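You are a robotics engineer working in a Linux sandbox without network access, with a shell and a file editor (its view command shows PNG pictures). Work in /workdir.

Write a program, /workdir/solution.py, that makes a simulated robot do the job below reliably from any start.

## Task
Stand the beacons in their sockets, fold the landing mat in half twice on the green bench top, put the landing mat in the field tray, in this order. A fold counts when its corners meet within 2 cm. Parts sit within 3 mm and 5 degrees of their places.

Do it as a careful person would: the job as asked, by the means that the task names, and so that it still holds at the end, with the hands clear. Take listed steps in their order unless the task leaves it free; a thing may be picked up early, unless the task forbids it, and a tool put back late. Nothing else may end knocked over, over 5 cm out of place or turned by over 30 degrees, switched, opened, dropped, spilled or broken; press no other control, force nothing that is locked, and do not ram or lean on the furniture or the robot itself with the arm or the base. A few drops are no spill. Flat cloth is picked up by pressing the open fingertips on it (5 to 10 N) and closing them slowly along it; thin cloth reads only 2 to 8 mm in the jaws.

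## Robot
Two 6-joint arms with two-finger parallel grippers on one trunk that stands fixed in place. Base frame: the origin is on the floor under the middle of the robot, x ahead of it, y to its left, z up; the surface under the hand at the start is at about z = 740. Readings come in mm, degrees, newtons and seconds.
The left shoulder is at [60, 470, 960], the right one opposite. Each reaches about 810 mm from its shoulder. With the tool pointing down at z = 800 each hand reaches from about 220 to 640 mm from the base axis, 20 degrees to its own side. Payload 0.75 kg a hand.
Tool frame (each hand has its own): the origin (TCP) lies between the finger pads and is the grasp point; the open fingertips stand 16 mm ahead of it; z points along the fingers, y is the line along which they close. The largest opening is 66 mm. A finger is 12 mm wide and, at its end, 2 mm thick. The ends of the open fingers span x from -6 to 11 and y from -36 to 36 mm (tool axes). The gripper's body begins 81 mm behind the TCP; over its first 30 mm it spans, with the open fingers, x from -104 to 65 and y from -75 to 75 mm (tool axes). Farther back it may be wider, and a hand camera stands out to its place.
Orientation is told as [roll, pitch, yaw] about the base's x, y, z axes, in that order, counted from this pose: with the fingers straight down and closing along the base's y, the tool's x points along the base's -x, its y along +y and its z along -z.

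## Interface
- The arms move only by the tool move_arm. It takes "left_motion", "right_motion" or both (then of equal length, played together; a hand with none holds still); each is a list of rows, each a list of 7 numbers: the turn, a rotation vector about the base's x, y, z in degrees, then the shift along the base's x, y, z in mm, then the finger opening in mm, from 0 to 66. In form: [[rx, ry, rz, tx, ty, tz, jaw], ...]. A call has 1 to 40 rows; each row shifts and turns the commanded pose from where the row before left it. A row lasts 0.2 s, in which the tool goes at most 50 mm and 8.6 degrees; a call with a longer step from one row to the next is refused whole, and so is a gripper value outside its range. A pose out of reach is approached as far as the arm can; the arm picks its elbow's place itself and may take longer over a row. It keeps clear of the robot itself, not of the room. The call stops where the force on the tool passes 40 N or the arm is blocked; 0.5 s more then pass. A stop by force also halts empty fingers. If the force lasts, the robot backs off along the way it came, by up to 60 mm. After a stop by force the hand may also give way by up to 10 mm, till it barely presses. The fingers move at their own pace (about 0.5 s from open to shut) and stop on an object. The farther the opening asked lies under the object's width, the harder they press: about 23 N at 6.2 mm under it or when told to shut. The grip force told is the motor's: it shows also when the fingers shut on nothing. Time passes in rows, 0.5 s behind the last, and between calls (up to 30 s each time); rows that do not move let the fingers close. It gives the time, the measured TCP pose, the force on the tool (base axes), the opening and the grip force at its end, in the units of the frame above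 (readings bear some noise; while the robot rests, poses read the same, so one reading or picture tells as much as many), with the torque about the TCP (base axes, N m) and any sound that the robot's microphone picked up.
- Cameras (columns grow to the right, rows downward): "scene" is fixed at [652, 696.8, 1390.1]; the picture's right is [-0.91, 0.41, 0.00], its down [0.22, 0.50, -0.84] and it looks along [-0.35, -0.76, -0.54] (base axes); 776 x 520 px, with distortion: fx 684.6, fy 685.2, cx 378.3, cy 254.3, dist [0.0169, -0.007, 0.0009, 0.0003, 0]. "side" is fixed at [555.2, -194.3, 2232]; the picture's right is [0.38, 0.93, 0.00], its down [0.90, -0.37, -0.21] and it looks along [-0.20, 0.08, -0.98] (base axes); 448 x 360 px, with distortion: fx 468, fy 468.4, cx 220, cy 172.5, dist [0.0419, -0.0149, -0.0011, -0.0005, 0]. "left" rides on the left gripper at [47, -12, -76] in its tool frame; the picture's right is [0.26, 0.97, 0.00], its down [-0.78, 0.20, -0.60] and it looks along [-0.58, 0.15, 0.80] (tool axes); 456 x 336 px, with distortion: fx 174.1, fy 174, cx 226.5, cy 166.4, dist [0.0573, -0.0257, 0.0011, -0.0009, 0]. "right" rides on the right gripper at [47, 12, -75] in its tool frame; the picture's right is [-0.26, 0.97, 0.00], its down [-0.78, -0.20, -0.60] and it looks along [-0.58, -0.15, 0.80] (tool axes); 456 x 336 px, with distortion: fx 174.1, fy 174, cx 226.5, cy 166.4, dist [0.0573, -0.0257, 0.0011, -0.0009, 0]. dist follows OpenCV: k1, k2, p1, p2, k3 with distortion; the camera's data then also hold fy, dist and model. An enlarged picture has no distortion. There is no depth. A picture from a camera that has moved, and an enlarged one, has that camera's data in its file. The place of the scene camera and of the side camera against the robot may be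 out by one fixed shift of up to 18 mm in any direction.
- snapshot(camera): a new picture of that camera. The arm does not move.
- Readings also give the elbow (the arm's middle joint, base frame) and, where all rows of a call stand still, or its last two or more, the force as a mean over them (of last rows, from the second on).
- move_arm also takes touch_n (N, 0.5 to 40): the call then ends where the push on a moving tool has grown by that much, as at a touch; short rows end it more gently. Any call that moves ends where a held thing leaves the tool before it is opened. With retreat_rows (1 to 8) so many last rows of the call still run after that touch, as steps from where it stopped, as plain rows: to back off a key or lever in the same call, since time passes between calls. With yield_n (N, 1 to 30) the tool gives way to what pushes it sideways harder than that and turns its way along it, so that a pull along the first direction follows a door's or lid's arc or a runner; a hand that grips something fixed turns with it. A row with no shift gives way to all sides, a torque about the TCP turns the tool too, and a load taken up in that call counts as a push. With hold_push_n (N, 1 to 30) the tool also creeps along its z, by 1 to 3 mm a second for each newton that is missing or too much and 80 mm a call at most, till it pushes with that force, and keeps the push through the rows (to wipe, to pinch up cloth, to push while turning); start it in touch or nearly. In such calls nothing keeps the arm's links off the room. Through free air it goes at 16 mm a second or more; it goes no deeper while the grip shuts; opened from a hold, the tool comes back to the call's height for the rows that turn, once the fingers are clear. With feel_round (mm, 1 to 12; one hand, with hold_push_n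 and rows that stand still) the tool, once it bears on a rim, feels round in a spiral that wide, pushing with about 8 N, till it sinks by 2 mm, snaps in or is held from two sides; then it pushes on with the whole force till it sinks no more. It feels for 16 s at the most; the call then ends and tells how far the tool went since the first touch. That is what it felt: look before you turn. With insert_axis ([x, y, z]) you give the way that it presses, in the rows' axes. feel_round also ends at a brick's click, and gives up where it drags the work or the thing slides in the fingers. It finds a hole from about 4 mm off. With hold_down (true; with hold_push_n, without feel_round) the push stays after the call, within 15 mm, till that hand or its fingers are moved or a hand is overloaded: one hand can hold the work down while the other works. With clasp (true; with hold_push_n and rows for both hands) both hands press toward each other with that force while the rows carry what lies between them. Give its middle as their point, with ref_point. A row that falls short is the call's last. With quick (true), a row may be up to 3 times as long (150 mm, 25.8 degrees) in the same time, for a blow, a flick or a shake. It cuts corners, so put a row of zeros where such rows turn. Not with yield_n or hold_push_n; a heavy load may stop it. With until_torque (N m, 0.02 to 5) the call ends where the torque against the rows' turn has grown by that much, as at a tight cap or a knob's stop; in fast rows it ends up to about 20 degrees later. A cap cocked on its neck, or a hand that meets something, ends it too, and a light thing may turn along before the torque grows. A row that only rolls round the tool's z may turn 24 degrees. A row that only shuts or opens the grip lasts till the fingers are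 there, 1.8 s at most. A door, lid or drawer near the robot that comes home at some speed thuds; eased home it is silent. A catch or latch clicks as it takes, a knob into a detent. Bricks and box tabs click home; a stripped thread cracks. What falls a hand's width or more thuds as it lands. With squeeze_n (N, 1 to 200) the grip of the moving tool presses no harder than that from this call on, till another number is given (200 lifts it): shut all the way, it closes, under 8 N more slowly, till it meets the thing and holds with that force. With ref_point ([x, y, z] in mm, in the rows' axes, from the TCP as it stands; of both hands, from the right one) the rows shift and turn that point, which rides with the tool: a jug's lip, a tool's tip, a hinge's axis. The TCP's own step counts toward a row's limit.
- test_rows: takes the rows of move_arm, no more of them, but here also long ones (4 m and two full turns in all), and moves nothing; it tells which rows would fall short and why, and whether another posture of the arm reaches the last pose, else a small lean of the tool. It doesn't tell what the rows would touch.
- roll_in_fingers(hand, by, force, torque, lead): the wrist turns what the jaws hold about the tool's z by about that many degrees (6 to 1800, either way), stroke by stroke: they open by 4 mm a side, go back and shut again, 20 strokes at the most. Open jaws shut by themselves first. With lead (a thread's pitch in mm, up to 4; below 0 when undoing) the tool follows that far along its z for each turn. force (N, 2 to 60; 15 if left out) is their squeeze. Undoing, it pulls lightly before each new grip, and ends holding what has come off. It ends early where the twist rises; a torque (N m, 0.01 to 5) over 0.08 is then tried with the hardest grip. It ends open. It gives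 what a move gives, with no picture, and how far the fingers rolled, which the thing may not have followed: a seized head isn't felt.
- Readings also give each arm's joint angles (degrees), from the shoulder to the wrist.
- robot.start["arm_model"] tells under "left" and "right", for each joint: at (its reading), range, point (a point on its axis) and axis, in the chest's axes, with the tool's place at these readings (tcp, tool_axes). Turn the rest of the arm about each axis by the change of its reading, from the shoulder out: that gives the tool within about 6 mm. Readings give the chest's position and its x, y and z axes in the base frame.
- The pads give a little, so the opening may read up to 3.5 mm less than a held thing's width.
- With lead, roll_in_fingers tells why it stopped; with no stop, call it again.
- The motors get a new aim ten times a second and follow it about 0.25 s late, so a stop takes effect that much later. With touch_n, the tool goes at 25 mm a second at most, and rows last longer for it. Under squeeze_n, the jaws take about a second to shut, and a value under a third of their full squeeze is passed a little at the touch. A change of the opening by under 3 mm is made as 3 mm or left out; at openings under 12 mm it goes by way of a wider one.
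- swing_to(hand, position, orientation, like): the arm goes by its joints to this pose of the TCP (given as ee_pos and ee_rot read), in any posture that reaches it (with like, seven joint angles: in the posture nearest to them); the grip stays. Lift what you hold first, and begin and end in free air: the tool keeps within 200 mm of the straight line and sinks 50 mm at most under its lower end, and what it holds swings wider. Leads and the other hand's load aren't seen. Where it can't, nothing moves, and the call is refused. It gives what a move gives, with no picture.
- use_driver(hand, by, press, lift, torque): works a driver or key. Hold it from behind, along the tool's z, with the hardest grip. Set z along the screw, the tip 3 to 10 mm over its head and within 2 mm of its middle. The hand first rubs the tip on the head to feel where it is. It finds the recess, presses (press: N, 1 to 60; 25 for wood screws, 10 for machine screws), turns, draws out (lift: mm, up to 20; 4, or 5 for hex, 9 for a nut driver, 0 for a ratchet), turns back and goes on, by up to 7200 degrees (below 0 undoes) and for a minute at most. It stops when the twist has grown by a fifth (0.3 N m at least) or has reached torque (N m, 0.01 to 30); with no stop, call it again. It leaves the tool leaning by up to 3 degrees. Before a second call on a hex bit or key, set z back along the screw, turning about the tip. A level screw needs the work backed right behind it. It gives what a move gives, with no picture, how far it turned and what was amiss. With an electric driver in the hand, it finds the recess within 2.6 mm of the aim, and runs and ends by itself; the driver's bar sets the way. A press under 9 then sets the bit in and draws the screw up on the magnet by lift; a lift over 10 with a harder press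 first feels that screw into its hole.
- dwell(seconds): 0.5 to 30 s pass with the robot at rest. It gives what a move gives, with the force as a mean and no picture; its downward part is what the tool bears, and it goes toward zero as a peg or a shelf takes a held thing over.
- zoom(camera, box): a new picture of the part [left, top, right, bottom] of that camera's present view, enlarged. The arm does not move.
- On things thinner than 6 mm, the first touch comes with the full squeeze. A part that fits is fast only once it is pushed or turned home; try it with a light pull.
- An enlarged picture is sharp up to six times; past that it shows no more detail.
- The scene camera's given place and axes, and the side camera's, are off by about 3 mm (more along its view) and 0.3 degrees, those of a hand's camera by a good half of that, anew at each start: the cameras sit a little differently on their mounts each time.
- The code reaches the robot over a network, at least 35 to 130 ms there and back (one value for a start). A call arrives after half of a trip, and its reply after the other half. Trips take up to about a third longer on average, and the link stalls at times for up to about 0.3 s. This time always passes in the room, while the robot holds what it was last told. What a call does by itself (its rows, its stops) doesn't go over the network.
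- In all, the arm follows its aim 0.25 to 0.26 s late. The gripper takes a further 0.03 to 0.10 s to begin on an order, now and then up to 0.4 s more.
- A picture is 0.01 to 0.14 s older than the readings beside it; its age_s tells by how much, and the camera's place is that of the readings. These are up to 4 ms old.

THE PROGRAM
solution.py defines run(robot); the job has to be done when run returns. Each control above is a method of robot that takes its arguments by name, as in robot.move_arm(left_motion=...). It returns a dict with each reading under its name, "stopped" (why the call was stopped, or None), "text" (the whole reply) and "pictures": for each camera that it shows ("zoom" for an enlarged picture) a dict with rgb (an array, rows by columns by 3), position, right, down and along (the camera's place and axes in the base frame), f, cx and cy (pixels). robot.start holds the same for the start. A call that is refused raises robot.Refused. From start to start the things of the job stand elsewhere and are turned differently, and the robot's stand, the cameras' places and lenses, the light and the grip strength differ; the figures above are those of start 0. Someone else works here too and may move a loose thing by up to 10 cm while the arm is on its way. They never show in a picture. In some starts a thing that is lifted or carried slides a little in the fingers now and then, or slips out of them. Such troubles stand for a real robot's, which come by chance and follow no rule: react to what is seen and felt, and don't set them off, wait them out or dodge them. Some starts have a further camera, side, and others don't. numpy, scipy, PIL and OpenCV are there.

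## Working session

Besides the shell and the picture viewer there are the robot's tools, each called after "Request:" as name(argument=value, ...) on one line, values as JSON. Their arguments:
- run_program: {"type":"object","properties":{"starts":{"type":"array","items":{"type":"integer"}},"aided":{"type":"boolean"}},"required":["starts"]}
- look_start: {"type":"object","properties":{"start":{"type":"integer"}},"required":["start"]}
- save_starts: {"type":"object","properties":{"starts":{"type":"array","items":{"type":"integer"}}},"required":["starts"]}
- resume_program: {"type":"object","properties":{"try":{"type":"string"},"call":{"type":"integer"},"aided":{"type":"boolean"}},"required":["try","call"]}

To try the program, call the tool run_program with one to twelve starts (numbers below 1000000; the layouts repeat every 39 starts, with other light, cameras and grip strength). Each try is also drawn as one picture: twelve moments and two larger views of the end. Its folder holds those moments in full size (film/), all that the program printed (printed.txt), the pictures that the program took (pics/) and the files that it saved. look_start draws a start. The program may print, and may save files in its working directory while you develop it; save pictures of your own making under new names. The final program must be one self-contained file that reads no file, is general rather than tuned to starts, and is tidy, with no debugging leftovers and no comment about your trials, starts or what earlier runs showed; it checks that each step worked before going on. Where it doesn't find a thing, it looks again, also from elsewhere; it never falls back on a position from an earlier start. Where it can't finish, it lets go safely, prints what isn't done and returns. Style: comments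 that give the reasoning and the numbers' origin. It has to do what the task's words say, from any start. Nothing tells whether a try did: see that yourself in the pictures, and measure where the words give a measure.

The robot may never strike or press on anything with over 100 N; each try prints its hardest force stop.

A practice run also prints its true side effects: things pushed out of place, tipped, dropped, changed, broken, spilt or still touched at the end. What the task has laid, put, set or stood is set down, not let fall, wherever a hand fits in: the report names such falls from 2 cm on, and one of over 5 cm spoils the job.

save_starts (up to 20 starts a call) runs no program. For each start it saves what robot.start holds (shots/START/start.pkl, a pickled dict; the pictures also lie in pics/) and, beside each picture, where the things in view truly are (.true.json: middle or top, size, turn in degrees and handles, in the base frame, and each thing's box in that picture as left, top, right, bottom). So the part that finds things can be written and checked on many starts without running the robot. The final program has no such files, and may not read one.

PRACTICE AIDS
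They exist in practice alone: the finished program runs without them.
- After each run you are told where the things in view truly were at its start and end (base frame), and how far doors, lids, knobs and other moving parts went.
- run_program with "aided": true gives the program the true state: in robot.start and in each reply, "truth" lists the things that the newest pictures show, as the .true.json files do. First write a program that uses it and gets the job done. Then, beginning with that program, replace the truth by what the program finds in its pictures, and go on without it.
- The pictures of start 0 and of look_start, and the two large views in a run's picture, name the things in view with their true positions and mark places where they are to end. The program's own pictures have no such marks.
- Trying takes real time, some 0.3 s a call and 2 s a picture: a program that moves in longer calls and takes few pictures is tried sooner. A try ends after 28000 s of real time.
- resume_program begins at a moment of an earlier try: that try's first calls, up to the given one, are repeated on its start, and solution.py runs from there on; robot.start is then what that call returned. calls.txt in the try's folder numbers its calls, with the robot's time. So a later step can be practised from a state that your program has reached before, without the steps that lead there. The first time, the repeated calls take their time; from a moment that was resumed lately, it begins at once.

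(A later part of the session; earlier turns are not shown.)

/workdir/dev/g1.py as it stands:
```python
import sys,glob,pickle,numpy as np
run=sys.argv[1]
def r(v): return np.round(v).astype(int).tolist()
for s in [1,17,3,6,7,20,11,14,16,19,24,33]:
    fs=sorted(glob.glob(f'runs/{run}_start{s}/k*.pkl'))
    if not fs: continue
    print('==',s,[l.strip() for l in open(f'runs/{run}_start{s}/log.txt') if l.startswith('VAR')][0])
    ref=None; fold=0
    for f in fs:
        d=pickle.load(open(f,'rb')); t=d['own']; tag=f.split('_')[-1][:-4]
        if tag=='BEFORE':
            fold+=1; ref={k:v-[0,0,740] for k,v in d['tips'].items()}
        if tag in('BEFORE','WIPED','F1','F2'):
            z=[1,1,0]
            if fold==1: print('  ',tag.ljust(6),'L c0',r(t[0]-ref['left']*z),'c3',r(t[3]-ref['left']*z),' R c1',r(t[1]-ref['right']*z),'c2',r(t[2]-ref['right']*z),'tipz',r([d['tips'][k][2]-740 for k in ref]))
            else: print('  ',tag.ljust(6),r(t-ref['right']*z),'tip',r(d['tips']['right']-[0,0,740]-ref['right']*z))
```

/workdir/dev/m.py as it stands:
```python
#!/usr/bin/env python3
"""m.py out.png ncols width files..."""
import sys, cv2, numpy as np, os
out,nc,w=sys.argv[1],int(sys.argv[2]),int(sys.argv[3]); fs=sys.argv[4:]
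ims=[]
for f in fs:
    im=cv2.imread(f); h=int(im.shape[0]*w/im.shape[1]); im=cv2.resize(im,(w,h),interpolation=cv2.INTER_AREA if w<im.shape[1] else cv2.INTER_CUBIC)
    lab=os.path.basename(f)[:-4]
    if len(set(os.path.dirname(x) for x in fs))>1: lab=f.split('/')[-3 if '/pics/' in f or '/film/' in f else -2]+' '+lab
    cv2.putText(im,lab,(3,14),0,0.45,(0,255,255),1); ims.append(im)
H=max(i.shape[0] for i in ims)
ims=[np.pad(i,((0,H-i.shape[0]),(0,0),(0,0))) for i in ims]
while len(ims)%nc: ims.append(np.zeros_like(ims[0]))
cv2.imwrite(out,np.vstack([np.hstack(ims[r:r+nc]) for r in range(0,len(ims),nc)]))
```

Request:
run_program(starts=[1,17,3,6,7,20,11,14,16,19,24,33], aided=true)

```text
start 1: the program ran to its end; ended at 246 s after 248 calls; force stops 0; side effects: none; picture: runs/036_start1/film.png
truly, at the start (base frame, mm): landing beacon middle [468.0, -121.0, 769.0], turned 71.0 degrees; landing beacon middle [392.0, -150.0, 769.0], turned -169.0 degrees; landing beacon middle [476.0, -273.0, 769.0], turned -33.0 degrees; landing mat middle [494.0, 86.0, 746.0], its own corners [[301.0, 219.0, 740.0], [343.0, -115.0, 753.0], [621.0, 99.0, 741.0], [659.0, 259.0, 740.0]], 81% lying open; green bench top top [548.0, -120.0, 740.0], turned -90.0 degrees; field tray top [426.0, -445.0, 744.0], turned -90.0 degrees; field tray middle [399.0, -445.0, 754.0], turned -90.0 degrees
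truly, at the end (base frame, mm): landing beacon middle [275.0, -375.0, 773.0], turned 71.0 degrees; landing beacon middle [275.0, -447.0, 773.0], turned -167.0 degrees; landing beacon middle [275.0, -519.0, 773.0], turned -32.0 degrees; landing mat middle [414.0, -430.0, 752.0], its own corners [[427.0, -345.0, 744.0], [441.0, -334.0, 762.0], [461.0, -388.0, 767.0], [454.0, -403.0, 744.0]], 19% lying open; green bench top top [548.0, -120.0, 740.0], turned -90.0 degrees; field tray top [428.0, -446.0, 744.0], turned -90.0 degrees; field tray middle [401.0, -446.0, 754.0], turned -90.0 degrees

start 17: the program ran to its end; ended at 317 s after 300 calls; force stops 0; side effects: none; picture: runs/036_start17/film.png
truly, at the start (base frame, mm): landing beacon middle [424.0, -99.0, 769.0], turned 54.0 degrees; landing beacon middle [465.0, -223.0, 769.0], turned 15.0 degrees; landing beacon middle [271.0, -117.0, 769.0], turned -71.0 degrees; landing mat middle [494.0, 101.0, 746.0], its own corners [[324.0, 262.0, 740.0], [314.0, -74.0, 753.0], [621.0, 95.0, 741.0], [683.0, 245.0, 740.0]], 81% lying open; green bench top top [548.0, -120.0, 740.0], turned -90.0 degrees; field tray top [426.0, -445.0, 744.0], turned -90.0 degrees; field tray middle [399.0, -445.0, 754.0], turned -90.0 degrees
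truly, at the end (base frame, mm): landing beacon middle [274.0, -374.0, 773.0], turned 52.0 degrees; landing beacon middle [273.0, -518.0, 773.0], turned 15.0 degrees; landing beacon middle [274.0, -446.0, 773.0], turned -72.0 degrees; landing mat middle [411.0, -479.0, 749.0], its own corners [[444.0, -431.0, 745.0], [479.0, -403.0, 759.0], [491.0, -425.0, 747.0], [457.0, -439.0, 744.0]], 18% lying open; green bench top top [548.0, -120.0, 740.0], turned -90.0 degrees; field tray top [426.0, -446.0, 744.0], turned -90.0 degrees; field tray middle [399.0, -446.0, 754.0], turned -90.0 degrees
Trying again: the beacon is no longer where it stood

start 3: the program ran to its end; ended at 282 s after 299 calls; force stops 0; side effects: none; picture: runs/036_start3/film.png
truly, at the start (base frame, mm): landing beacon middle [329.0, -92.0, 770.0], turned -7.0 degrees; landing beacon middle [402.0, -257.0, 769.0], turned 87.0 degrees; landing beacon middle [287.0, -202.0, 769.0], turned 90.0 degrees; landing mat middle [461.0, 110.0, 746.0], its own corners [[249.0, 216.0, 740.0], [343.0, -113.0, 740.0], [581.0, 135.0, 741.0], [598.0, 306.0, 740.0]], 84% lying open; green bench top top [548.0, -120.0, 740.0], turned -90.0 degrees; field tray top [426.0, -445.0, 744.0], turned -90.0 degrees; field tray middle [399.0, -445.0, 754.0], turned -90.0 degrees
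truly, at the end (base frame, mm): landing beacon middle [274.0, -376.0, 773.0], turned -9.0 degrees; landing beacon middle [274.0, -520.0, 773.0], turned 87.0 degrees; landing beacon middle [274.0, -448.0, 773.0], turned 91.0 degrees; landing mat middle [406.0, 66.0, 748.0], its own corners [[471.0, 125.0, 741.0], [508.0, 121.0, 754.0], [336.0, 22.0, 767.0], [466.0, 114.0, 740.0]], 20% lying open; green bench top top [548.0, -120.0, 740.0], turned -90.0 degrees; field tray top [427.0, -446.0, 744.0], turned -90.0 degrees; field tray middle [400.0, -446.0, 754.0], turned -90.0 degrees
GAVE UP fold 2

start 6: the program ran to its end; ended at 286 s after 284 calls; force stops 0; side effects: none; picture: runs/036_start6/film.png
truly, at the start (base frame, mm): landing beacon middle [551.0, -129.0, 769.0], turned 43.0 degrees; landing beacon middle [634.0, -231.0, 769.0], turned -40.0 degrees; landing beacon middle [537.0, -257.0, 769.0], turned 158.0 degrees; landing mat middle [409.0, 155.0, 746.0], its own corners [[208.0, 274.0, 740.0], [273.0, -57.0, 751.0], [534.0, 176.0, 741.0], [562.0, 339.0, 740.0]], 82% lying open; green bench top top [548.0, -120.0, 740.0], turned -90.0 degrees; field tray top [426.0, -445.0, 744.0], turned -90.0 degrees; field tray middle [399.0, -445.0, 754.0], turned -90.0 degrees
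truly, at the end (base frame, mm): landing beacon middle [274.0, -378.0, 773.0], turned 44.0 degrees; landing beacon middle [273.0, -450.0, 773.0], turned -56.0 degrees; landing beacon middle [275.0, -522.0, 773.0], turned 159.0 degrees; landing mat middle [436.0, -439.0, 754.0], its own corners [[465.0, -350.0, 744.0], [469.0, -367.0, 754.0], [507.0, -419.0, 761.0], [467.0, -392.0, 744.0]], 17% lying open; green bench top top [548.0, -120.0, 740.0], turned -90.0 degrees; field tray top [427.0, -449.0, 744.0], turned -90.0 degrees; field tray middle [400.0, -449.0, 754.0], turned -90.0 degrees

start 7: the program ran to its end; ended at 236 s after 235 calls; force stops 0; side effects: landing mat is still touched; picture: runs/036_start7/film.png
truly, at the start (base frame, mm): landing beacon middle [272.0, -239.0, 769.0], turned 27.0 degrees; landing beacon middle [366.0, -99.0, 769.0], turned -70.0 degrees; landing beacon middle [423.0, -178.0, 769.0], turned 81.0 degrees; landing mat middle [480.0, 147.0, 746.0], its own corners [[300.0, 297.0, 740.0], [312.0, -40.0, 753.0], [608.0, 149.0, 741.0], [660.0, 304.0, 740.0]], 81% lying open; green bench top top [548.0, -120.0, 740.0], turned -90.0 degrees; field tray top [426.0, -445.0, 744.0], turned -90.0 degrees; field tray middle [399.0, -445.0, 754.0], turned -90.0 degrees
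truly, at the end (base frame, mm): landing beacon middle [274.0, -517.0, 773.0], turned 26.0 degrees; landing beacon middle [274.0, -373.0, 773.0], turned -71.0 degrees; landing beacon middle [273.0, -444.0, 773.0], turned 80.0 degrees; landing mat middle [424.0, 36.0, 750.0], its own corners [[494.0, 202.0, 744.0], [471.0, -90.0, 776.0], [486.0, -89.0, 775.0], [487.0, 210.0, 740.0]], 38% lying open; green bench top top [548.0, -120.0, 740.0], turned -90.0 degrees; field tray top [426.0, -445.0, 744.0], turned -90.0 degrees; field tray middle [399.0, -445.0, 754.0], turned -90.0 degrees
GAVE UP the mat could not be pinched

start 20: the program ran to its end; ended at 234 s after 247 calls; force stops 0; side effects: none; picture: runs/036_start20/film.png
truly, at the start (base frame, mm): landing beacon middle [581.0, -246.0, 769.0], turned 111.0 degrees; landing beacon middle [480.0, -294.0, 769.0], turned 92.0 degrees; landing beacon middle [421.0, -218.0, 769.0], turned 106.0 degrees; landing mat middle [477.0, 102.0, 746.0], its own corners [[311.0, 267.0, 740.0], [294.0, -69.0, 752.0], [604.0, 93.0, 741.0], [670.0, 243.0, 740.0]], 82% lying open; green bench top top [548.0, -170.0, 740.0], turned -90.0 degrees; field tray top [426.0, -495.0, 744.0], turned -90.0 degrees; field tray middle [399.0, -495.0, 754.0], turned -90.0 degrees
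truly, at the end (base frame, mm): landing beacon middle [275.0, -420.0, 773.0], turned 112.0 degrees; landing beacon middle [275.0, -564.0, 773.0], turned 92.0 degrees; landing beacon middle [275.0, -492.0, 773.0], turned 106.0 degrees; landing mat middle [382.0, -475.0, 753.0], its own corners [[369.0, -380.0, 749.0], [371.0, -377.0, 754.0], [420.0, -454.0, 746.0], [421.0, -429.0, 744.0]], 19% lying open; green bench top top [548.0, -170.0, 740.0], turned -90.0 degrees; field tray top [427.0, -493.0, 744.0], turned -90.0 degrees; field tray middle [400.0, -493.0, 754.0], turned -90.0 degrees

start 11: the program ran to its end; ended at 251 s after 267 calls; force stops 0; side effects: none; picture: runs/036_start11/film.png
truly, at the start (base frame, mm): landing beacon middle [335.0, -239.0, 769.0], turned 69.0 degrees; landing beacon middle [434.0, -226.0, 769.0], turned 67.0 degrees; landing beacon middle [502.0, -154.0, 769.0], turned 67.0 degrees; landing mat middle [448.0, 129.0, 746.0], its own corners [[281.0, 293.0, 740.0], [266.0, -44.0, 751.0], [574.0, 120.0, 741.0], [640.0, 271.0, 740.0]], 82% lying open; green bench top top [548.0, -120.0, 740.0], turned -90.0 degrees; field tray top [426.0, -445.0, 744.0], turned -90.0 degrees; field tray middle [399.0, -445.0, 754.0], turned -90.0 degrees
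truly, at the end (base frame, mm): landing beacon middle [274.0, -516.0, 773.0], turned 6.0 degrees; landing beacon middle [274.0, -444.0, 773.0], turned 68.0 degrees; landing beacon middle [274.0, -371.0, 773.0], turned 68.0 degrees; landing mat middle [412.0, -468.0, 749.0], its own corners [[474.0, -425.0, 745.0], [458.0, -382.0, 757.0], [481.0, -403.0, 755.0], [480.0, -437.0, 744.0]], 21% lying open; green bench top top [548.0, -120.0, 740.0], turned -90.0 degrees; field tray top [427.0, -444.0, 744.0], turned -90.0 degrees; field tray middle [400.0, -444.0, 754.0], turned -90.0 degrees

start 14: the program ran to its end; ended at 241 s after 269 calls; force stops 0; side effects: none; picture: runs/036_start14/film.png
truly, at the start (base frame, mm): landing beacon middle [407.0, -307.0, 769.0], turned -122.0 degrees; landing beacon middle [339.0, -234.0, 769.0], turned -28.0 degrees; landing beacon middle [316.0, -157.0, 769.0], turned 126.0 degrees; landing mat middle [469.0, 65.0, 746.0], its own corners [[307.0, 235.0, 740.0], [281.0, -102.0, 751.0], [596.0, 51.0, 741.0], [665.0, 204.0, 740.0]], 82% lying open; green bench top top [548.0, -170.0, 740.0], turned -90.0 degrees; field tray top [426.0, -495.0, 744.0], turned -90.0 degrees; field tray middle [399.0, -495.0, 754.0], turned -90.0 degrees
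truly, at the end (base frame, mm): landing beacon middle [275.0, -566.0, 773.0], turned -123.0 degrees; landing beacon middle [275.0, -494.0, 773.0], turned -13.0 degrees; landing beacon middle [275.0, -422.0, 773.0], turned 127.0 degrees; landing mat middle [408.0, -492.0, 751.0], its own corners [[435.0, -437.0, 744.0], [451.0, -419.0, 756.0], [484.0, -445.0, 744.0], [463.0, -470.0, 744.0]], 20% lying open; green bench top top [548.0, -170.0, 740.0], turned -90.0 degrees; field tray top [427.0, -495.0, 744.0], turned -90.0 degrees; field tray middle [400.0, -495.0, 754.0], turned -90.0 degrees

start 16: the program ran to its end; ended at 217 s after 230 calls; force stops 0; side effects: landing mat is still touched; picture: runs/036_start16/film.png
truly, at the start (base frame, mm): landing beacon middle [328.0, -244.0, 769.0], turned -168.0 degrees; landing beacon middle [367.0, -95.0, 769.0], turned 20.0 degrees; landing beacon middle [492.0, -114.0, 769.0], turned 45.0 degrees; landing mat middle [456.0, 183.0, 746.0], its own corners [[251.0, 296.0, 740.0], [327.0, -33.0, 752.0], [581.0, 209.0, 741.0], [603.0, 371.0, 740.0]], 82% lying open; green bench top top [548.0, -120.0, 740.0], turned -90.0 degrees; field tray top [426.0, -445.0, 744.0], turned -90.0 degrees; field tray middle [399.0, -445.0, 754.0], turned -90.0 degrees
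truly, at the end (base frame, mm): landing beacon middle [273.0, -518.0, 773.0], turned -166.0 degrees; landing beacon middle [273.0, -445.0, 773.0], turned 16.0 degrees; landing beacon middle [273.0, -372.0, 773.0], turned 46.0 degrees; landing mat middle [434.0, 10.0, 750.0], its own corners [[490.0, 186.0, 740.0], [502.0, -109.0, 786.0], [504.0, -106.0, 772.0], [461.0, 189.0, 746.0]], 35% lying open; green bench top top [548.0, -120.0, 740.0], turned -90.0 degrees; field tray top [426.0, -445.0, 744.0], turned -90.0 degrees; field tray middle [399.0, -445.0, 754.0], turned -90.0 degrees
GAVE UP the mat could not be pinched

start 19: the program ran to its end; ended at 308 s after 297 calls; force stops 0; side effects: none; picture: runs/036_start19/film.png
truly, at the start (base frame, mm): landing beacon middle [316.0, -177.0, 769.0], turned -125.0 degrees; landing beacon middle [485.0, -252.0, 769.0], turned 173.0 degrees; landing beacon middle [488.0, -166.0, 769.0], turned -165.0 degrees; landing mat middle [478.0, 93.0, 746.0], its own corners [[282.0, 221.0, 740.0], [333.0, -113.0, 753.0], [604.0, 109.0, 741.0], [638.0, 269.0, 740.0]], 81% lying open; green bench top top [548.0, -120.0, 740.0], turned -90.0 degrees; field tray top [426.0, -445.0, 744.0], turned -90.0 degrees; field tray middle [399.0, -445.0, 754.0], turned -90.0 degrees
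truly, at the end (base frame, mm): landing beacon middle [274.0, -518.0, 773.0], turned -73.0 degrees; landing beacon middle [274.0, -446.0, 773.0], turned -101.0 degrees; landing beacon middle [274.0, -374.0, 773.0], turned -165.0 degrees; landing mat middle [408.0, -460.0, 753.0], its own corners [[399.0, -378.0, 744.0], [425.0, -366.0, 763.0], [496.0, -435.0, 750.0], [449.0, -421.0, 744.0]], 20% lying open; green bench top top [548.0, -120.0, 740.0], turned -90.0 degrees; field tray top [427.0, -445.0, 744.0], turned -90.0 degrees; field tray middle [400.0, -445.0, 754.0], turned -90.0 degrees
Trying again: the beacon is not in the fingers

start 24: the program ran to its end; ended at 260 s after 256 calls; force stops 0; side effects: none; picture: runs/036_start24/film.png
truly, at the start (base frame, mm): landing beacon middle [364.0, -251.0, 769.0], turned 166.0 degrees; landing beacon middle [421.0, -139.0, 769.0], turned 14.0 degrees; landing beacon middle [504.0, -220.0, 769.0], turned 31.0 degrees; landing mat middle [472.0, 88.0, 746.0], its own corners [[341.0, 282.0, 740.0], [258.0, -44.0, 752.0], [594.0, 55.0, 741.0], [688.0, 189.0, 740.0]], 81% lying open; green bench top top [548.0, -120.0, 740.0], turned -90.0 degrees; field tray top [426.0, -445.0, 744.0], turned -90.0 degrees; field tray middle [399.0, -445.0, 754.0], turned -90.0 degrees
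truly, at the end (base frame, mm): landing beacon middle [273.0, -516.0, 773.0], turned 165.0 degrees; landing beacon middle [273.0, -371.0, 773.0], turned 14.0 degrees; landing beacon middle [273.0, -443.0, 773.0], turned 35.0 degrees; landing mat middle [414.0, -457.0, 751.0], its own corners [[427.0, -372.0, 744.0], [419.0, -349.0, 747.0], [480.0, -424.0, 752.0], [453.0, -404.0, 744.0]], 19% lying open; green bench top top [548.0, -120.0, 740.0], turned -90.0 degrees; field tray top [426.0, -444.0, 744.0], turned -90.0 degrees; field tray middle [399.0, -444.0, 754.0], turned -90.0 degrees

start 33: the program ran to its end; ended at 253 s after 256 calls; force stops 0; side effects: none; picture: runs/036_start33/film.png
truly, at the start (base frame, mm): landing beacon middle [564.0, -150.0, 769.0], turned -107.0 degrees; landing beacon middle [364.0, -136.0, 769.0], turned 24.0 degrees; landing beacon middle [494.0, -253.0, 769.0], turned 145.0 degrees; landing mat middle [409.0, 142.0, 746.0], its own corners [[268.0, 329.0, 740.0], [203.0, -2.0, 751.0], [533.0, 114.0, 741.0], [620.0, 254.0, 740.0]], 81% lying open; green bench top top [548.0, -120.0, 740.0], turned -90.0 degrees; field tray top [426.0, -445.0, 744.0], turned -90.0 degrees; field tray middle [399.0, -445.0, 754.0], turned -90.0 degrees
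truly, at the end (base frame, mm): landing beacon middle [273.0, -372.0, 773.0], turned -105.0 degrees; landing beacon middle [273.0, -444.0, 773.0], turned 23.0 degrees; landing beacon middle [273.0, -516.0, 773.0], turned 145.0 degrees; landing mat middle [415.0, -464.0, 751.0], its own corners [[467.0, -379.0, 744.0], [481.0, -388.0, 758.0], [466.0, -413.0, 751.0], [435.0, -391.0, 745.0]], 19% lying open; green bench top top [548.0, -120.0, 740.0], turned -90.0 degrees; field tray top [426.0, -445.0, 744.0], turned -90.0 degrees; field tray middle [399.0, -445.0, 754.0], turned -90.0 degrees
```

```bash
cd /workdir; python3 dev/g1.py 036 | grep -v "WIPED  L"; for s in 1 17 3 6 7 20 11 14 16 19 24 33; do echo "== $s"; grep -E "^(FOLD1|F2=|S0=|W.=|IN=|  (DOWN|EASED))" runs/036_start$s/log.txt | cut -c1-130; done
```

```text
== 1 VAR tilt 40 open2 12 over 44
   BEFORE L c0 [4, 8, 19] c3 [13, 10, 8]  R c1 [0, -16, 9] c2 [8, -10, 0] tipz [9, 9]
   F1     L c0 [15, 11, 0] c3 [12, 11, 0]  R c1 [27, -7, 11] c2 [13, -9, 0] tipz [313, 320]
   BEFORE [[0, 26, 0], [13, -14, 62], [-19, -17, 30], [-5, 10, 0]] tip [0, 0, 42]
   WIPED  [[10, 6, 1], [17, -23, 34], [-1, -18, 15], [3, -9, 0]] tip [-3, -47, 43]
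   F2     [[10, 6, 1], [36, 24, 7], [-1, -17, 15], [3, -9, 0]] tip [-234, -713, 321]
== 17 VAR tilt 0 open2 12 over 44
   BEFORE L c0 [3, 8, 20] c3 [13, 12, 0]  R c1 [4, -17, 8] c2 [13, -13, 0] tipz [9, 9]
   F1     L c0 [27, 7, 3] c3 [12, 12, 0]  R c1 [14, -17, 9] c2 [13, -13, 0] tipz [315, 316]
   BEFORE [[11, 3, 2], [24, -12, 17], [20, -7, 20], [-4, 4, 0]] tip [0, 0, 12]
   WIPED  [[11, -30, 0], [18, -44, 1], [20, -39, 12], [-1, -27, 0]] tip [-4, -40, 2]
   F2     [[13, -29, 1], [24, 1, 17], [26, -17, 12], [-1, -27, 0]] tip [-212, -707, 320]
== 3 VAR tilt 40 open2 20 over 44
   BEFORE L c0 [1, 11, 9] c3 [9, 8, 0]  R c1 [-2, 0, 28] c2 [9, -5, 0] tipz [8, 9]
   F1     L c0 [20, 8, 7] c3 [9, 8, 0]  R c1 [19, -2, 0] c2 [9, -6, 0] tipz [317, 319]
   BEFORE [[-1, 13, 9], [29, -11, 41], [-132, -87, 49], [-10, 2, 0]] tip [0, 0, 44]
   WIPED  [[-5, 13, 1], [32, 9, 14], [-140, -90, 27], [-10, 2, 0]] tip [-13, -46, 42]
   F2     [[-5, 13, 1], [32, 9, 14], [-140, -90, 27], [-10, 2, 0]] tip [-234, -723, 321]
== 6 VAR tilt 0 open2 20 over 44
   BEFORE L c0 [1, 10, 16] c3 [14, 15, 0]  R c1 [1, -17, 9] c2 [10, -12, 0] tipz [8, 10]
   F1     L c0 [33, 10, 0] c3 [14, 14, 0]  R c1 [4, -16, 5] c2 [10, -13, 0] tipz [311, 315]
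   BEFORE [[11, 15, 0], [7, -8, 30], [10, -2, 27], [-12, 19, 0]] tip [0, 0, 26]
   WIPED  [[9, -18, 0], [9, -15, 9], [10, -31, 8], [-12, -10, 0]] tip [-12, -36, 11]
   F2     [[11, -17, 0], [10, -13, 10], [12, -27, 6], [-10, -9, 0]] tip [-253, -702, 321]
== 7 VAR tilt 40 open2 12 over 44
   BEFORE L c0 [2, 11, 12] c3 [11, 18, 0]  R c1 [1, -18, 11] c2 [14, -16, 4] tipz [9, 10]
   F1     L c0 [12, 11, 4] c3 [11, 18, 0]  R c1 [-1, -17, 7] c2 [15, -16, 0] tipz [312, 323]
== 20 VAR tilt 0 open2 12 over 44
   BEFORE L c0 [2, 6, 11] c3 [11, 12, 3]  R c1 [-2, -19, 16] c2 [5, -18, 0] tipz [8, 8]
   F1     L c0 [34, 1, 8] c3 [12, 11, 2]  R c1 [14, -16, 11] c2 [5, -17, 0] tipz [313, 317]
   BEFORE [[8, 10, 7], [3, 0, 20], [-29, -45, 8], [-24, 14, 1]] tip [0, 0, 35]
   WIPED  [[15, -20, 6], [19, -14, 14], [-26, -75, 3], [-18, -5, 0]] tip [-10, -37, 17]
   F2     [[16, -23, 4], [21, -17, 13], [-25, -77, 2], [-17, -7, 0]] tip [-256, -722, 328]
== 11 VAR tilt 40 open2 20 over 60
   BEFORE L c0 [1, 6, 21] c3 [7, 9, 4]  R c1 [-2, -13, 11] c2 [10, -15, 0] tipz [11, 10]
   F1     L c0 [3, 16, 3] c3 [7, 11, 0]  R c1 [8, -15, 11] c2 [10, -17, 0] tipz [315, 323]
   BEFORE [[4, 18, 3], [-15, 0, 63], [-3, 10, 62], [7, 9, 0]] tip [0, 0, 62]
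   WIPED  [[14, -27, 1], [4, 22, 13], [16, 6, 13], [16, -36, 0]] tip [-13, -43, 60]
   F2     [[17, -31, 1], [7, 18, 13], [18, 1, 13], [17, -40, 0]] tip [-242, -706, 330]
== 14 VAR tilt 0 open2 20 over 60
   BEFORE L c0 [-2, 11, 9] c3 [11, 12, 0]  R c1 [2, -5, 7] c2 [16, -13, 0] tipz [8, 7]
   F1     L c0 [-7, 14, 0] c3 [8, 13, 0]  R c1 [24, -4, 7] c2 [29, -13, 0] tipz [312, 324]
   BEFORE [[-11, 9, 0], [0, -1, 10], [11, -1, 10], [-1, 5, 0]] tip [0, 0, 12]
   WIPED  [[-11, -26, 0], [2, -49, 12], [13, -50, 10], [-1, -30, 0]] tip [-1, -34, 10]
   F2     [[-6, -27, 1], [1, -52, 9], [12, -56, 6], [0, -34, 0]] tip [-200, -689, 327]
== 16 VAR tilt 40 open2 12 over 60
   BEFORE L c0 [-1, 11, 17] c3 [0, 11, 0]  R c1 [3, -15, 22] c2 [24, -17, 0] tipz [9, 9]
   F1     L c0 [20, 8, 0] c3 [0, 10, 0]  R c1 [26, -6, 15] c2 [24, -16, 0] tipz [313, 317]
== 19 VAR tilt 0 open2 12 over 60
   BEFORE L c0 [1, 12, 16] c3 [9, 8, 0]  R c1 [1, -14, 10] c2 [9, -8, 5] tipz [8, 10]
   F1     L c0 [18, 10, 0] c3 [9, 8, 0]  R c1 [6, -10, 9] c2 [10, -7, 0] tipz [314, 321]
   BEFORE [[9, 7, 0], [10, -10, 18], [16, -3, 18], [-5, 2, 0]] tip [0, 0, 15]
   WIPED  [[7, 6, 0], [9, -28, 5], [18, -15, 5], [-5, 2, 0]] tip [-9, -32, 9]
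   F2     [[7, 6, 0], [9, 25, 22], [19, 1, 11], [-5, 2, 0]] tip [-235, -712, 324]
== 24 VAR tilt 40 open2 20 over 60
   BEFORE L c0 [1, 9, 18] c3 [13, 10, 0]  R c1 [0, -13, 9] c2 [13, -14, 0] tipz [10, 9]
   F1     L c0 [14, 8, 1] c3 [12, 11, 0]  R c1 [20, -12, 11] c2 [17, -14, 0] tipz [314, 323]
   BEFORE [[-4, 25, 1], [4, -14, 58], [1, -2, 58], [4, 16, 0]] tip [0, 0, 64]
   WIPED  [[-1, -5, 0], [10, 20, 3], [11, -18, 6], [7, -14, 0]] tip [-11, -42, 66]
   F2     [[4, -12, 0], [15, 14, 3], [14, -24, 6], [11, -21, 0]] tip [-238, -707, 330]
== 33 VAR tilt 0 open2 20 over 60
   BEFORE L c0 [1, 15, 13] c3 [8, 12, 2]  R c1 [0, -11, 33] c2 [8, -10, 0] tipz [9, 9]
   F1     L c0 [-3, 5, 3] c3 [8, 12, 1]  R c1 [39, -10, 4] c2 [10, -10, 0] tipz [315, 322]
   BEFORE [[13, 18, 9], [3, -1, 31], [-50, -56, 30], [-40, 24, 3]] tip [0, 0, 43]
   WIPED  [[18, 11, 1], [14, 17, 15], [-11, -5, 5], [-46, 22, 5]] tip [-7, -40, 19]
   F2     [[18, 11, 2], [12, 17, 15], [-11, -6, 3], [-46, 22, 0]] tip [-265, -716, 327]
== 1
FOLD1 err [3, 0, 0] [14, 2, 11] open 0.45
  DOWN [[-1, 323, 0], [4, -24, 15], [-8, -27, 0], [-12, 323, 0]] tips [486, -92, 0] spread 350
  EASED [[13, 286, 0], [-1, -3, 35], [-18, -18, 4], [3, 283, 0]] tips [484, -88, 18] spread 305
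F2= [[-2, 5, 1], [24, 23, 7], [-13, -18, 15], [-9, -10, 0]] at [488, 94] spread 56 flat 55 open 0.21
S0= [[2, 6, 0], [22, 24, 7], [-15, -20, 16], [-9, -9, 0]] at [481, 77] spread 58 flat 57 open 0.2
W0= [[-8, 6, 0], [12, 30, 8], [7, -13, 21], [-12, -23, 0]] at [456, -86] spread 60 flat 59 open 0.2
W2= [[-10, 12, 0], [8, 38, 7], [9, -18, 26], [-7, -32, 0]] at [454, -215] spread 72 flat 72 open 0.19
W3= [[-16, 7, 0], [-1, 34, 8], [12, -9, 35], [5, -33, 17]] at [436, -273] spread 68 flat 67 open 0.2
IN= [[-19, 22, 4], [-5, 33, 22], [15, -20, 27], [8, -35, 4]] at [443, -371] spread 72 flat 70 open 0.19
== 17
FOLD1 err [15, -5, 3] [1, -4, 9] open 0.45
  DOWN [[34, 323, 2], [5, -26, 11], [12, -23, 0], [20, 328, 0]] tips [459, -95, 0] spread 355
  EASED [[29, 289, 2], [16, -7, 27], [12, -2, 25], [15, 297, 0]] tips [461, -89, 21] spread 306
F2= [[-3, -11, 1], [9, 19, 17], [11, 1, 12], [-17, -9, 0]] at [468, 72] spread 41 flat 38 open 0.2
S0= [[-4, -9, 1], [10, 17, 17], [14, -1, 10], [-21, -8, 0]] at [467, 39] spread 43 flat 40 open 0.18
W0= [[-10, -11, 1], [4, 25, 14], [16, 2, 1], [-10, -16, 0]] at [455, -119] spread 45 flat 42 open 0.17
W2= [[-23, -7, 0], [9, 23, 15], [22, 0, 3], [-8, -17, 0]] at [453, -257] spread 46 flat 45 open 0.17
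W3= [[-23, -1, 5], [10, 10, 43], [25, 1, 17], [-12, -9, 4]] at [459, -332] spread 52 flat 48 open 0.16
IN= [[-24, -7, 5], [11, 22, 19], [23, -1, 7], [-11, -15, 4]] at [462, -421] spread 47 flat 47 open 0.18
== 3
FOLD1 err [11, 0, 7] [10, 4, 0] open 0.45
  DOWN [[28, 317, 7], [15, -21, 2], [6, -24, 0], [21, 316, 0]] tips [462, -75, 0] spread 342
  EASED [[22, 283, 8], [14, -2, 17], [5, -15, 2], [16, 284, 0]] tips [461, -73, 17] spread 299
F2= [[26, 30, 1], [63, 26, 14], [-109, -74, 27], [21, 19, 0]] at [442, 90] spread 199 flat 199 open 0.2
== 6
FOLD1 err [19, -4, 0] [-6, -3, 5] open 0.44
  DOWN [[39, 318, 0], [6, -28, 4], [13, -25, 0], [22, 321, 0]] tips [449, -89, 0] spread 349
  EASED [[40, 283, 0], [6, -4, 29], [12, -3, 21], [22, 287, 0]] tips [450, -86, 21] spread 293
F2= [[5, -1, 0], [4, 4, 10], [6, -11, 6], [-16, 8, 0]] at [498, 67] spread 29 flat 28 open 0.19
S0= [[6, 2, 0], [3, 2, 10], [11, -19, 3], [-19, 14, 0]] at [501, 52] spread 45 flat 45 open 0.17
W0= [[-1, 17, 0], [0, 1, 7], [20, -25, 8], [-18, 8, 0]] at [477, -108] spread 52 flat 51 open 0.17
W2= [[-8, 28, 0], [-4, 11, 8], [27, -34, 19], [-14, -5, 0]] at [471, -232] spread 73 flat 70 open 0.16
W3= [[-16, 25, 0], [-7, 14, 15], [34, -35, 29], [-12, -4, 19]] at [463, -300] spread 83 flat 77 open 0.17
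IN= [[-12, 32, 4], [-8, 15, 14], [30, -37, 21], [-10, -10, 4]] at [467, -382] spread 83 flat 81 open 0.17
== 7
FOLD1 err [1, -7, 4] [-16, -1, 7] open 0.43
  DOWN [[19, 322, 3], [2, -26, 6], [19, -25, 0], [15, 329, 0]] tips [464, -94, 0] spread 355
  DOWN [[154, 271, 4], [127, -22, 31], [143, -22, 29], [149, 279, 0]] tips [341, -70, 0] spread 303
  DOWN [[153, 264, 4], [128, -28, 35], [144, -27, 34], [147, 272, 0]] tips [341, -63, 0] spread 302
== 20
FOLD1 err [22, -10, 6] [9, 1, 11] open 0.45
  DOWN [[27, 321, 8], [11, -26, 0], [2, -26, 0], [4, 330, 2]] tips [461, -94, 0] spread 356
  EASED [[32, 286, 8], [15, -8, 17], [0, -21, 0], [8, 296, 1]] tips [461, -91, 20] spread 318
F2= [[17, 8, 4], [22, 14, 13], [-24, -46, 2], [-16, 24, 0]] at [492, 73] spread 76 flat 76 open 0.21
S0= [[17, 8, 5], [20, 14, 14], [-17, -45, 1], [-19, 22, 0]] at [487, 56] spread 71 flat 70 open 0.19
W0= [[-6, 25, 5], [-6, 27, 12], [11, -47, 2], [0, -5, 0]] at [418, -139] spread 77 flat 76 open 0.17
W2= [[-14, 29, 4], [-14, 31, 9], [15, -43, 5], [13, -16, 0]] at [406, -264] spread 80 flat 80 open 0.17
W3= [[-22, 25, 3], [-22, 26, 6], [26, -37, 28], [17, -15, 11]] at [400, -330] spread 82 flat 79 open 0.18
IN= [[-26, 30, 8], [-25, 33, 14], [25, -44, 6], [26, -19, 4]] at [398, -417] spread 92 flat 92 open 0.19
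== 11
FOLD1 err [-4, 5, 3] [-2, 2, 11] open 0.48
  DOWN [[5, 316, 3], [5, -21, 13], [10, -24, 0], [9, 309, 0]] tips [470, -81, 0] spread 340
  EASED [[8, 277, 4], [-4, 0, 31], [8, 0, 20], [11, 271, 0]] tips [470, -77, 20] spread 278
F2= [[2, -18, 1], [-8, 31, 13], [3, 14, 13], [3, -27, 0]] at [501, 77] spread 60 flat 59 open 0.22
S0= [[2, -18, 1], [-8, 31, 13], [5, 15, 13], [1, -27, 0]] at [499, 59] spread 60 flat 59 open 0.2
W0= [[1, -14, 0], [-12, 27, 16], [7, 12, 8], [5, -25, 0]] at [461, -103] spread 58 flat 56 open 0.19
W2= [[-1, -15, 1], [-13, 31, 12], [9, 13, 10], [5, -28, 0]] at [465, -251] spread 63 flat 62 open 0.18
W3= [[0, -19, 6], [-15, 33, 8], [9, 18, 31], [7, -32, 4]] at [469, -313] spread 69 flat 69 open 0.19
IN= [[1, -13, 5], [-15, 30, 17], [8, 9, 15], [7, -25, 4]] at [472, -412] spread 61 flat 59 open 0.21
== 14
FOLD1 err [-15, 1, 0] [-5, 9, 7] open 0.45
  DOWN [[-23, 323, 0], [12, -17, 7], [18, -25, 0], [-10, 321, 0]] tips [472, -84, 0] spread 350
  EASED [[-30, 287, 1], [1, -1, 20], [12, 0, 19], [-16, 284, 0]] tips [471, -80, 19] spread 290
F2= [[-8, 15, 1], [-1, -10, 9], [10, -14, 6], [-2, 8, 0]] at [443, 35] spread 35 flat 34 open 0.17
S0= [[-9, 14, 0], [-1, -11, 7], [15, -7, 10], [-4, 4, 0]] at [444, 22] spread 33 flat 32 open 0.15
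W0= [[-7, 16, 1], [-2, -11, 10], [15, -8, 6], [-5, 2, 0]] at [454, -188] spread 33 flat 33 open 0.15
W2= [[-10, -1, 0], [-4, 22, 14], [18, 6, 0], [-3, -28, 0]] at [452, -310] spread 52 flat 50 open 0.17
W3= [[-11, 2, 29], [-5, 31, 5], [20, 4, 27], [-3, -37, 5]] at [460, -370] spread 68 flat 68 open 0.18
IN= [[-23, 6, 4], [-7, 24, 16], [26, -2, 4], [5, -27, 4]] at [451, -446] spread 54 flat 52 open 0.2
== 16
FOLD1 err [20, -2, 0] [2, 10, 15] open 0.41
  DOWN [[-19, 328, 0], [16, -11, 18], [18, -21, 0], [-39, 330, 0]] tips [481, -119, 0] spread 356
  DOWN [[133, 275, 0], [142, -22, 40], [144, -20, 26], [106, 278, 4]] tips [354, -94, 0] spread 304
  DOWN [[134, 278, 0], [145, -18, 45], [147, -16, 31], [105, 281, 6]] tips [352, -97, 0] spread 304
== 19
FOLD1 err [9, 2, 0] [-4, -3, 9] open 0.44
  DOWN [[16, 322, 0], [7, -27, 8], [13, -24, 0], [7, 321, 0]] tips [462, -85, 0] spread 349
  EASED [[14, 289, 4], [5, -4, 24], [11, -2, 18], [6, 288, 7]] tips [460, -82, 17] spread 293
F2= [[0, -3, 0], [1, 17, 22], [12, -8, 11], [-12, -7, 0]] at [480, 106] spread 35 flat 27 open 0.22
S0= [[-4, 1, 0], [3, 14, 22], [18, -11, 10], [-16, -4, 0]] at [478, 87] spread 36 flat 35 open 0.2
W0= [[-36, 11, 0], [7, 20, 16], [43, -23, 7], [-13, -8, 0]] at [441, -98] spread 86 flat 86 open 0.17
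W2= [[-35, 17, 0], [-3, 31, 15], [46, -30, 5], [-7, -18, 0]] at [435, -235] spread 93 flat 93 open 0.17
W3= [[-32, 13, 12], [-15, 32, 18], [44, -28, 24], [3, -16, 29]] at [441, -301] spread 86 flat 86 open 0.18
IN= [[-43, 22, 4], [-17, 34, 23], [54, -35, 10], [7, -21, 4]] at [440, -396] spread 113 flat 113 open 0.2
== 24
FOLD1 err [2, -3, 1] [3, 2, 11] open 0.45
  DOWN [[15, 318, 1], [8, -27, 12], [7, -27, 0], [13, 322, 0]] tips [472, -86, 0] spread 349
  EASED [[4, 290, 1], [8, -5, 31], [5, -2, 19], [9, 292, 0]] tips [470, -81, 20] spread 299
F2= [[-7, -1, 0], [4, 25, 3], [3, -13, 6], [0, -10, 0]] at [490, 82] spread 38 flat 38 open 0.21
S0= [[-7, 0, 0], [3, 25, 4], [7, -17, 6], [-2, -9, 0]] at [487, 70] spread 42 flat 42 open 0.19
W0= [[-12, 6, 0], [-7, 30, 14], [21, -29, 7], [-3, -7, 0]] at [460, -90] spread 66 flat 65 open 0.17
W2= [[-10, 10, 0], [-10, 38, 10], [22, -34, 9], [-1, -14, 0]] at [455, -231] spread 79 flat 79 open 0.16
W3= [[-9, 7, 6], [-22, 36, 0], [27, -32, 36], [3, -10, 24]] at [455, -298] spread 91 flat 84 open 0.18
IN= [[-18, 15, 4], [-26, 38, 7], [35, -37, 11], [8, -17, 4]] at [444, -390] spread 97 flat 97 open 0.19
== 33
FOLD1 err [-11, -7, 2] [29, 0, 4] open 0.41
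  DOWN [[-28, 329, 3], [17, -16, 4], [-11, -16, 0], [-17, 335, 0]] tips [483, -105, 0] spread 352
  EASED [[26, 287, 9], [7, -11, 15], [-19, -9, 2], [-18, 302, 3]] tips [485, -100, 19] spread 315
F2= [[25, 0, 2], [19, 6, 15], [-4, -17, 3], [-39, 11, 0]] at [498, 107] spread 65 flat 65 open 0.22
S0= [[23, 2, 3], [16, 7, 15], [-2, -18, 5], [-38, 9, 0]] at [490, 93] spread 61 flat 61 open 0.19
W0= [[3, 14, 0], [21, 5, 13], [5, -20, 8], [-28, 2, 0]] at [468, -102] spread 51 flat 49 open 0.19
W2= [[3, 13, 0], [20, 6, 14], [3, -19, 9], [-27, -1, 0]] at [465, -242] spread 50 flat 48 open 0.17
W3= [[4, 12, 17], [19, 10, 33], [4, -20, 34], [-27, -2, 26]] at [460, -299] spread 48 flat 48 open 0.18
IN= [[5, 14, 4], [19, 5, 18], [4, -20, 12], [-27, 2, 5]] at [466, -398] spread 48 flat 46 open 0.19
```

```bash
cd /workdir
python3 dev/m.py view/a.png 4 450 $(for s in 1 17 3 6 7 20 24 33; do ls runs/036_start$s/d*_mat.png | sed -n 1p; done); cp view/a.png view/b.png; python3 dev/m.py view/a.png 3 600 $(for s in 1 3 6 7 20 24; do ls shots/$s/pics/*scene.png | head -1; done)
```

```text
(no output)
```

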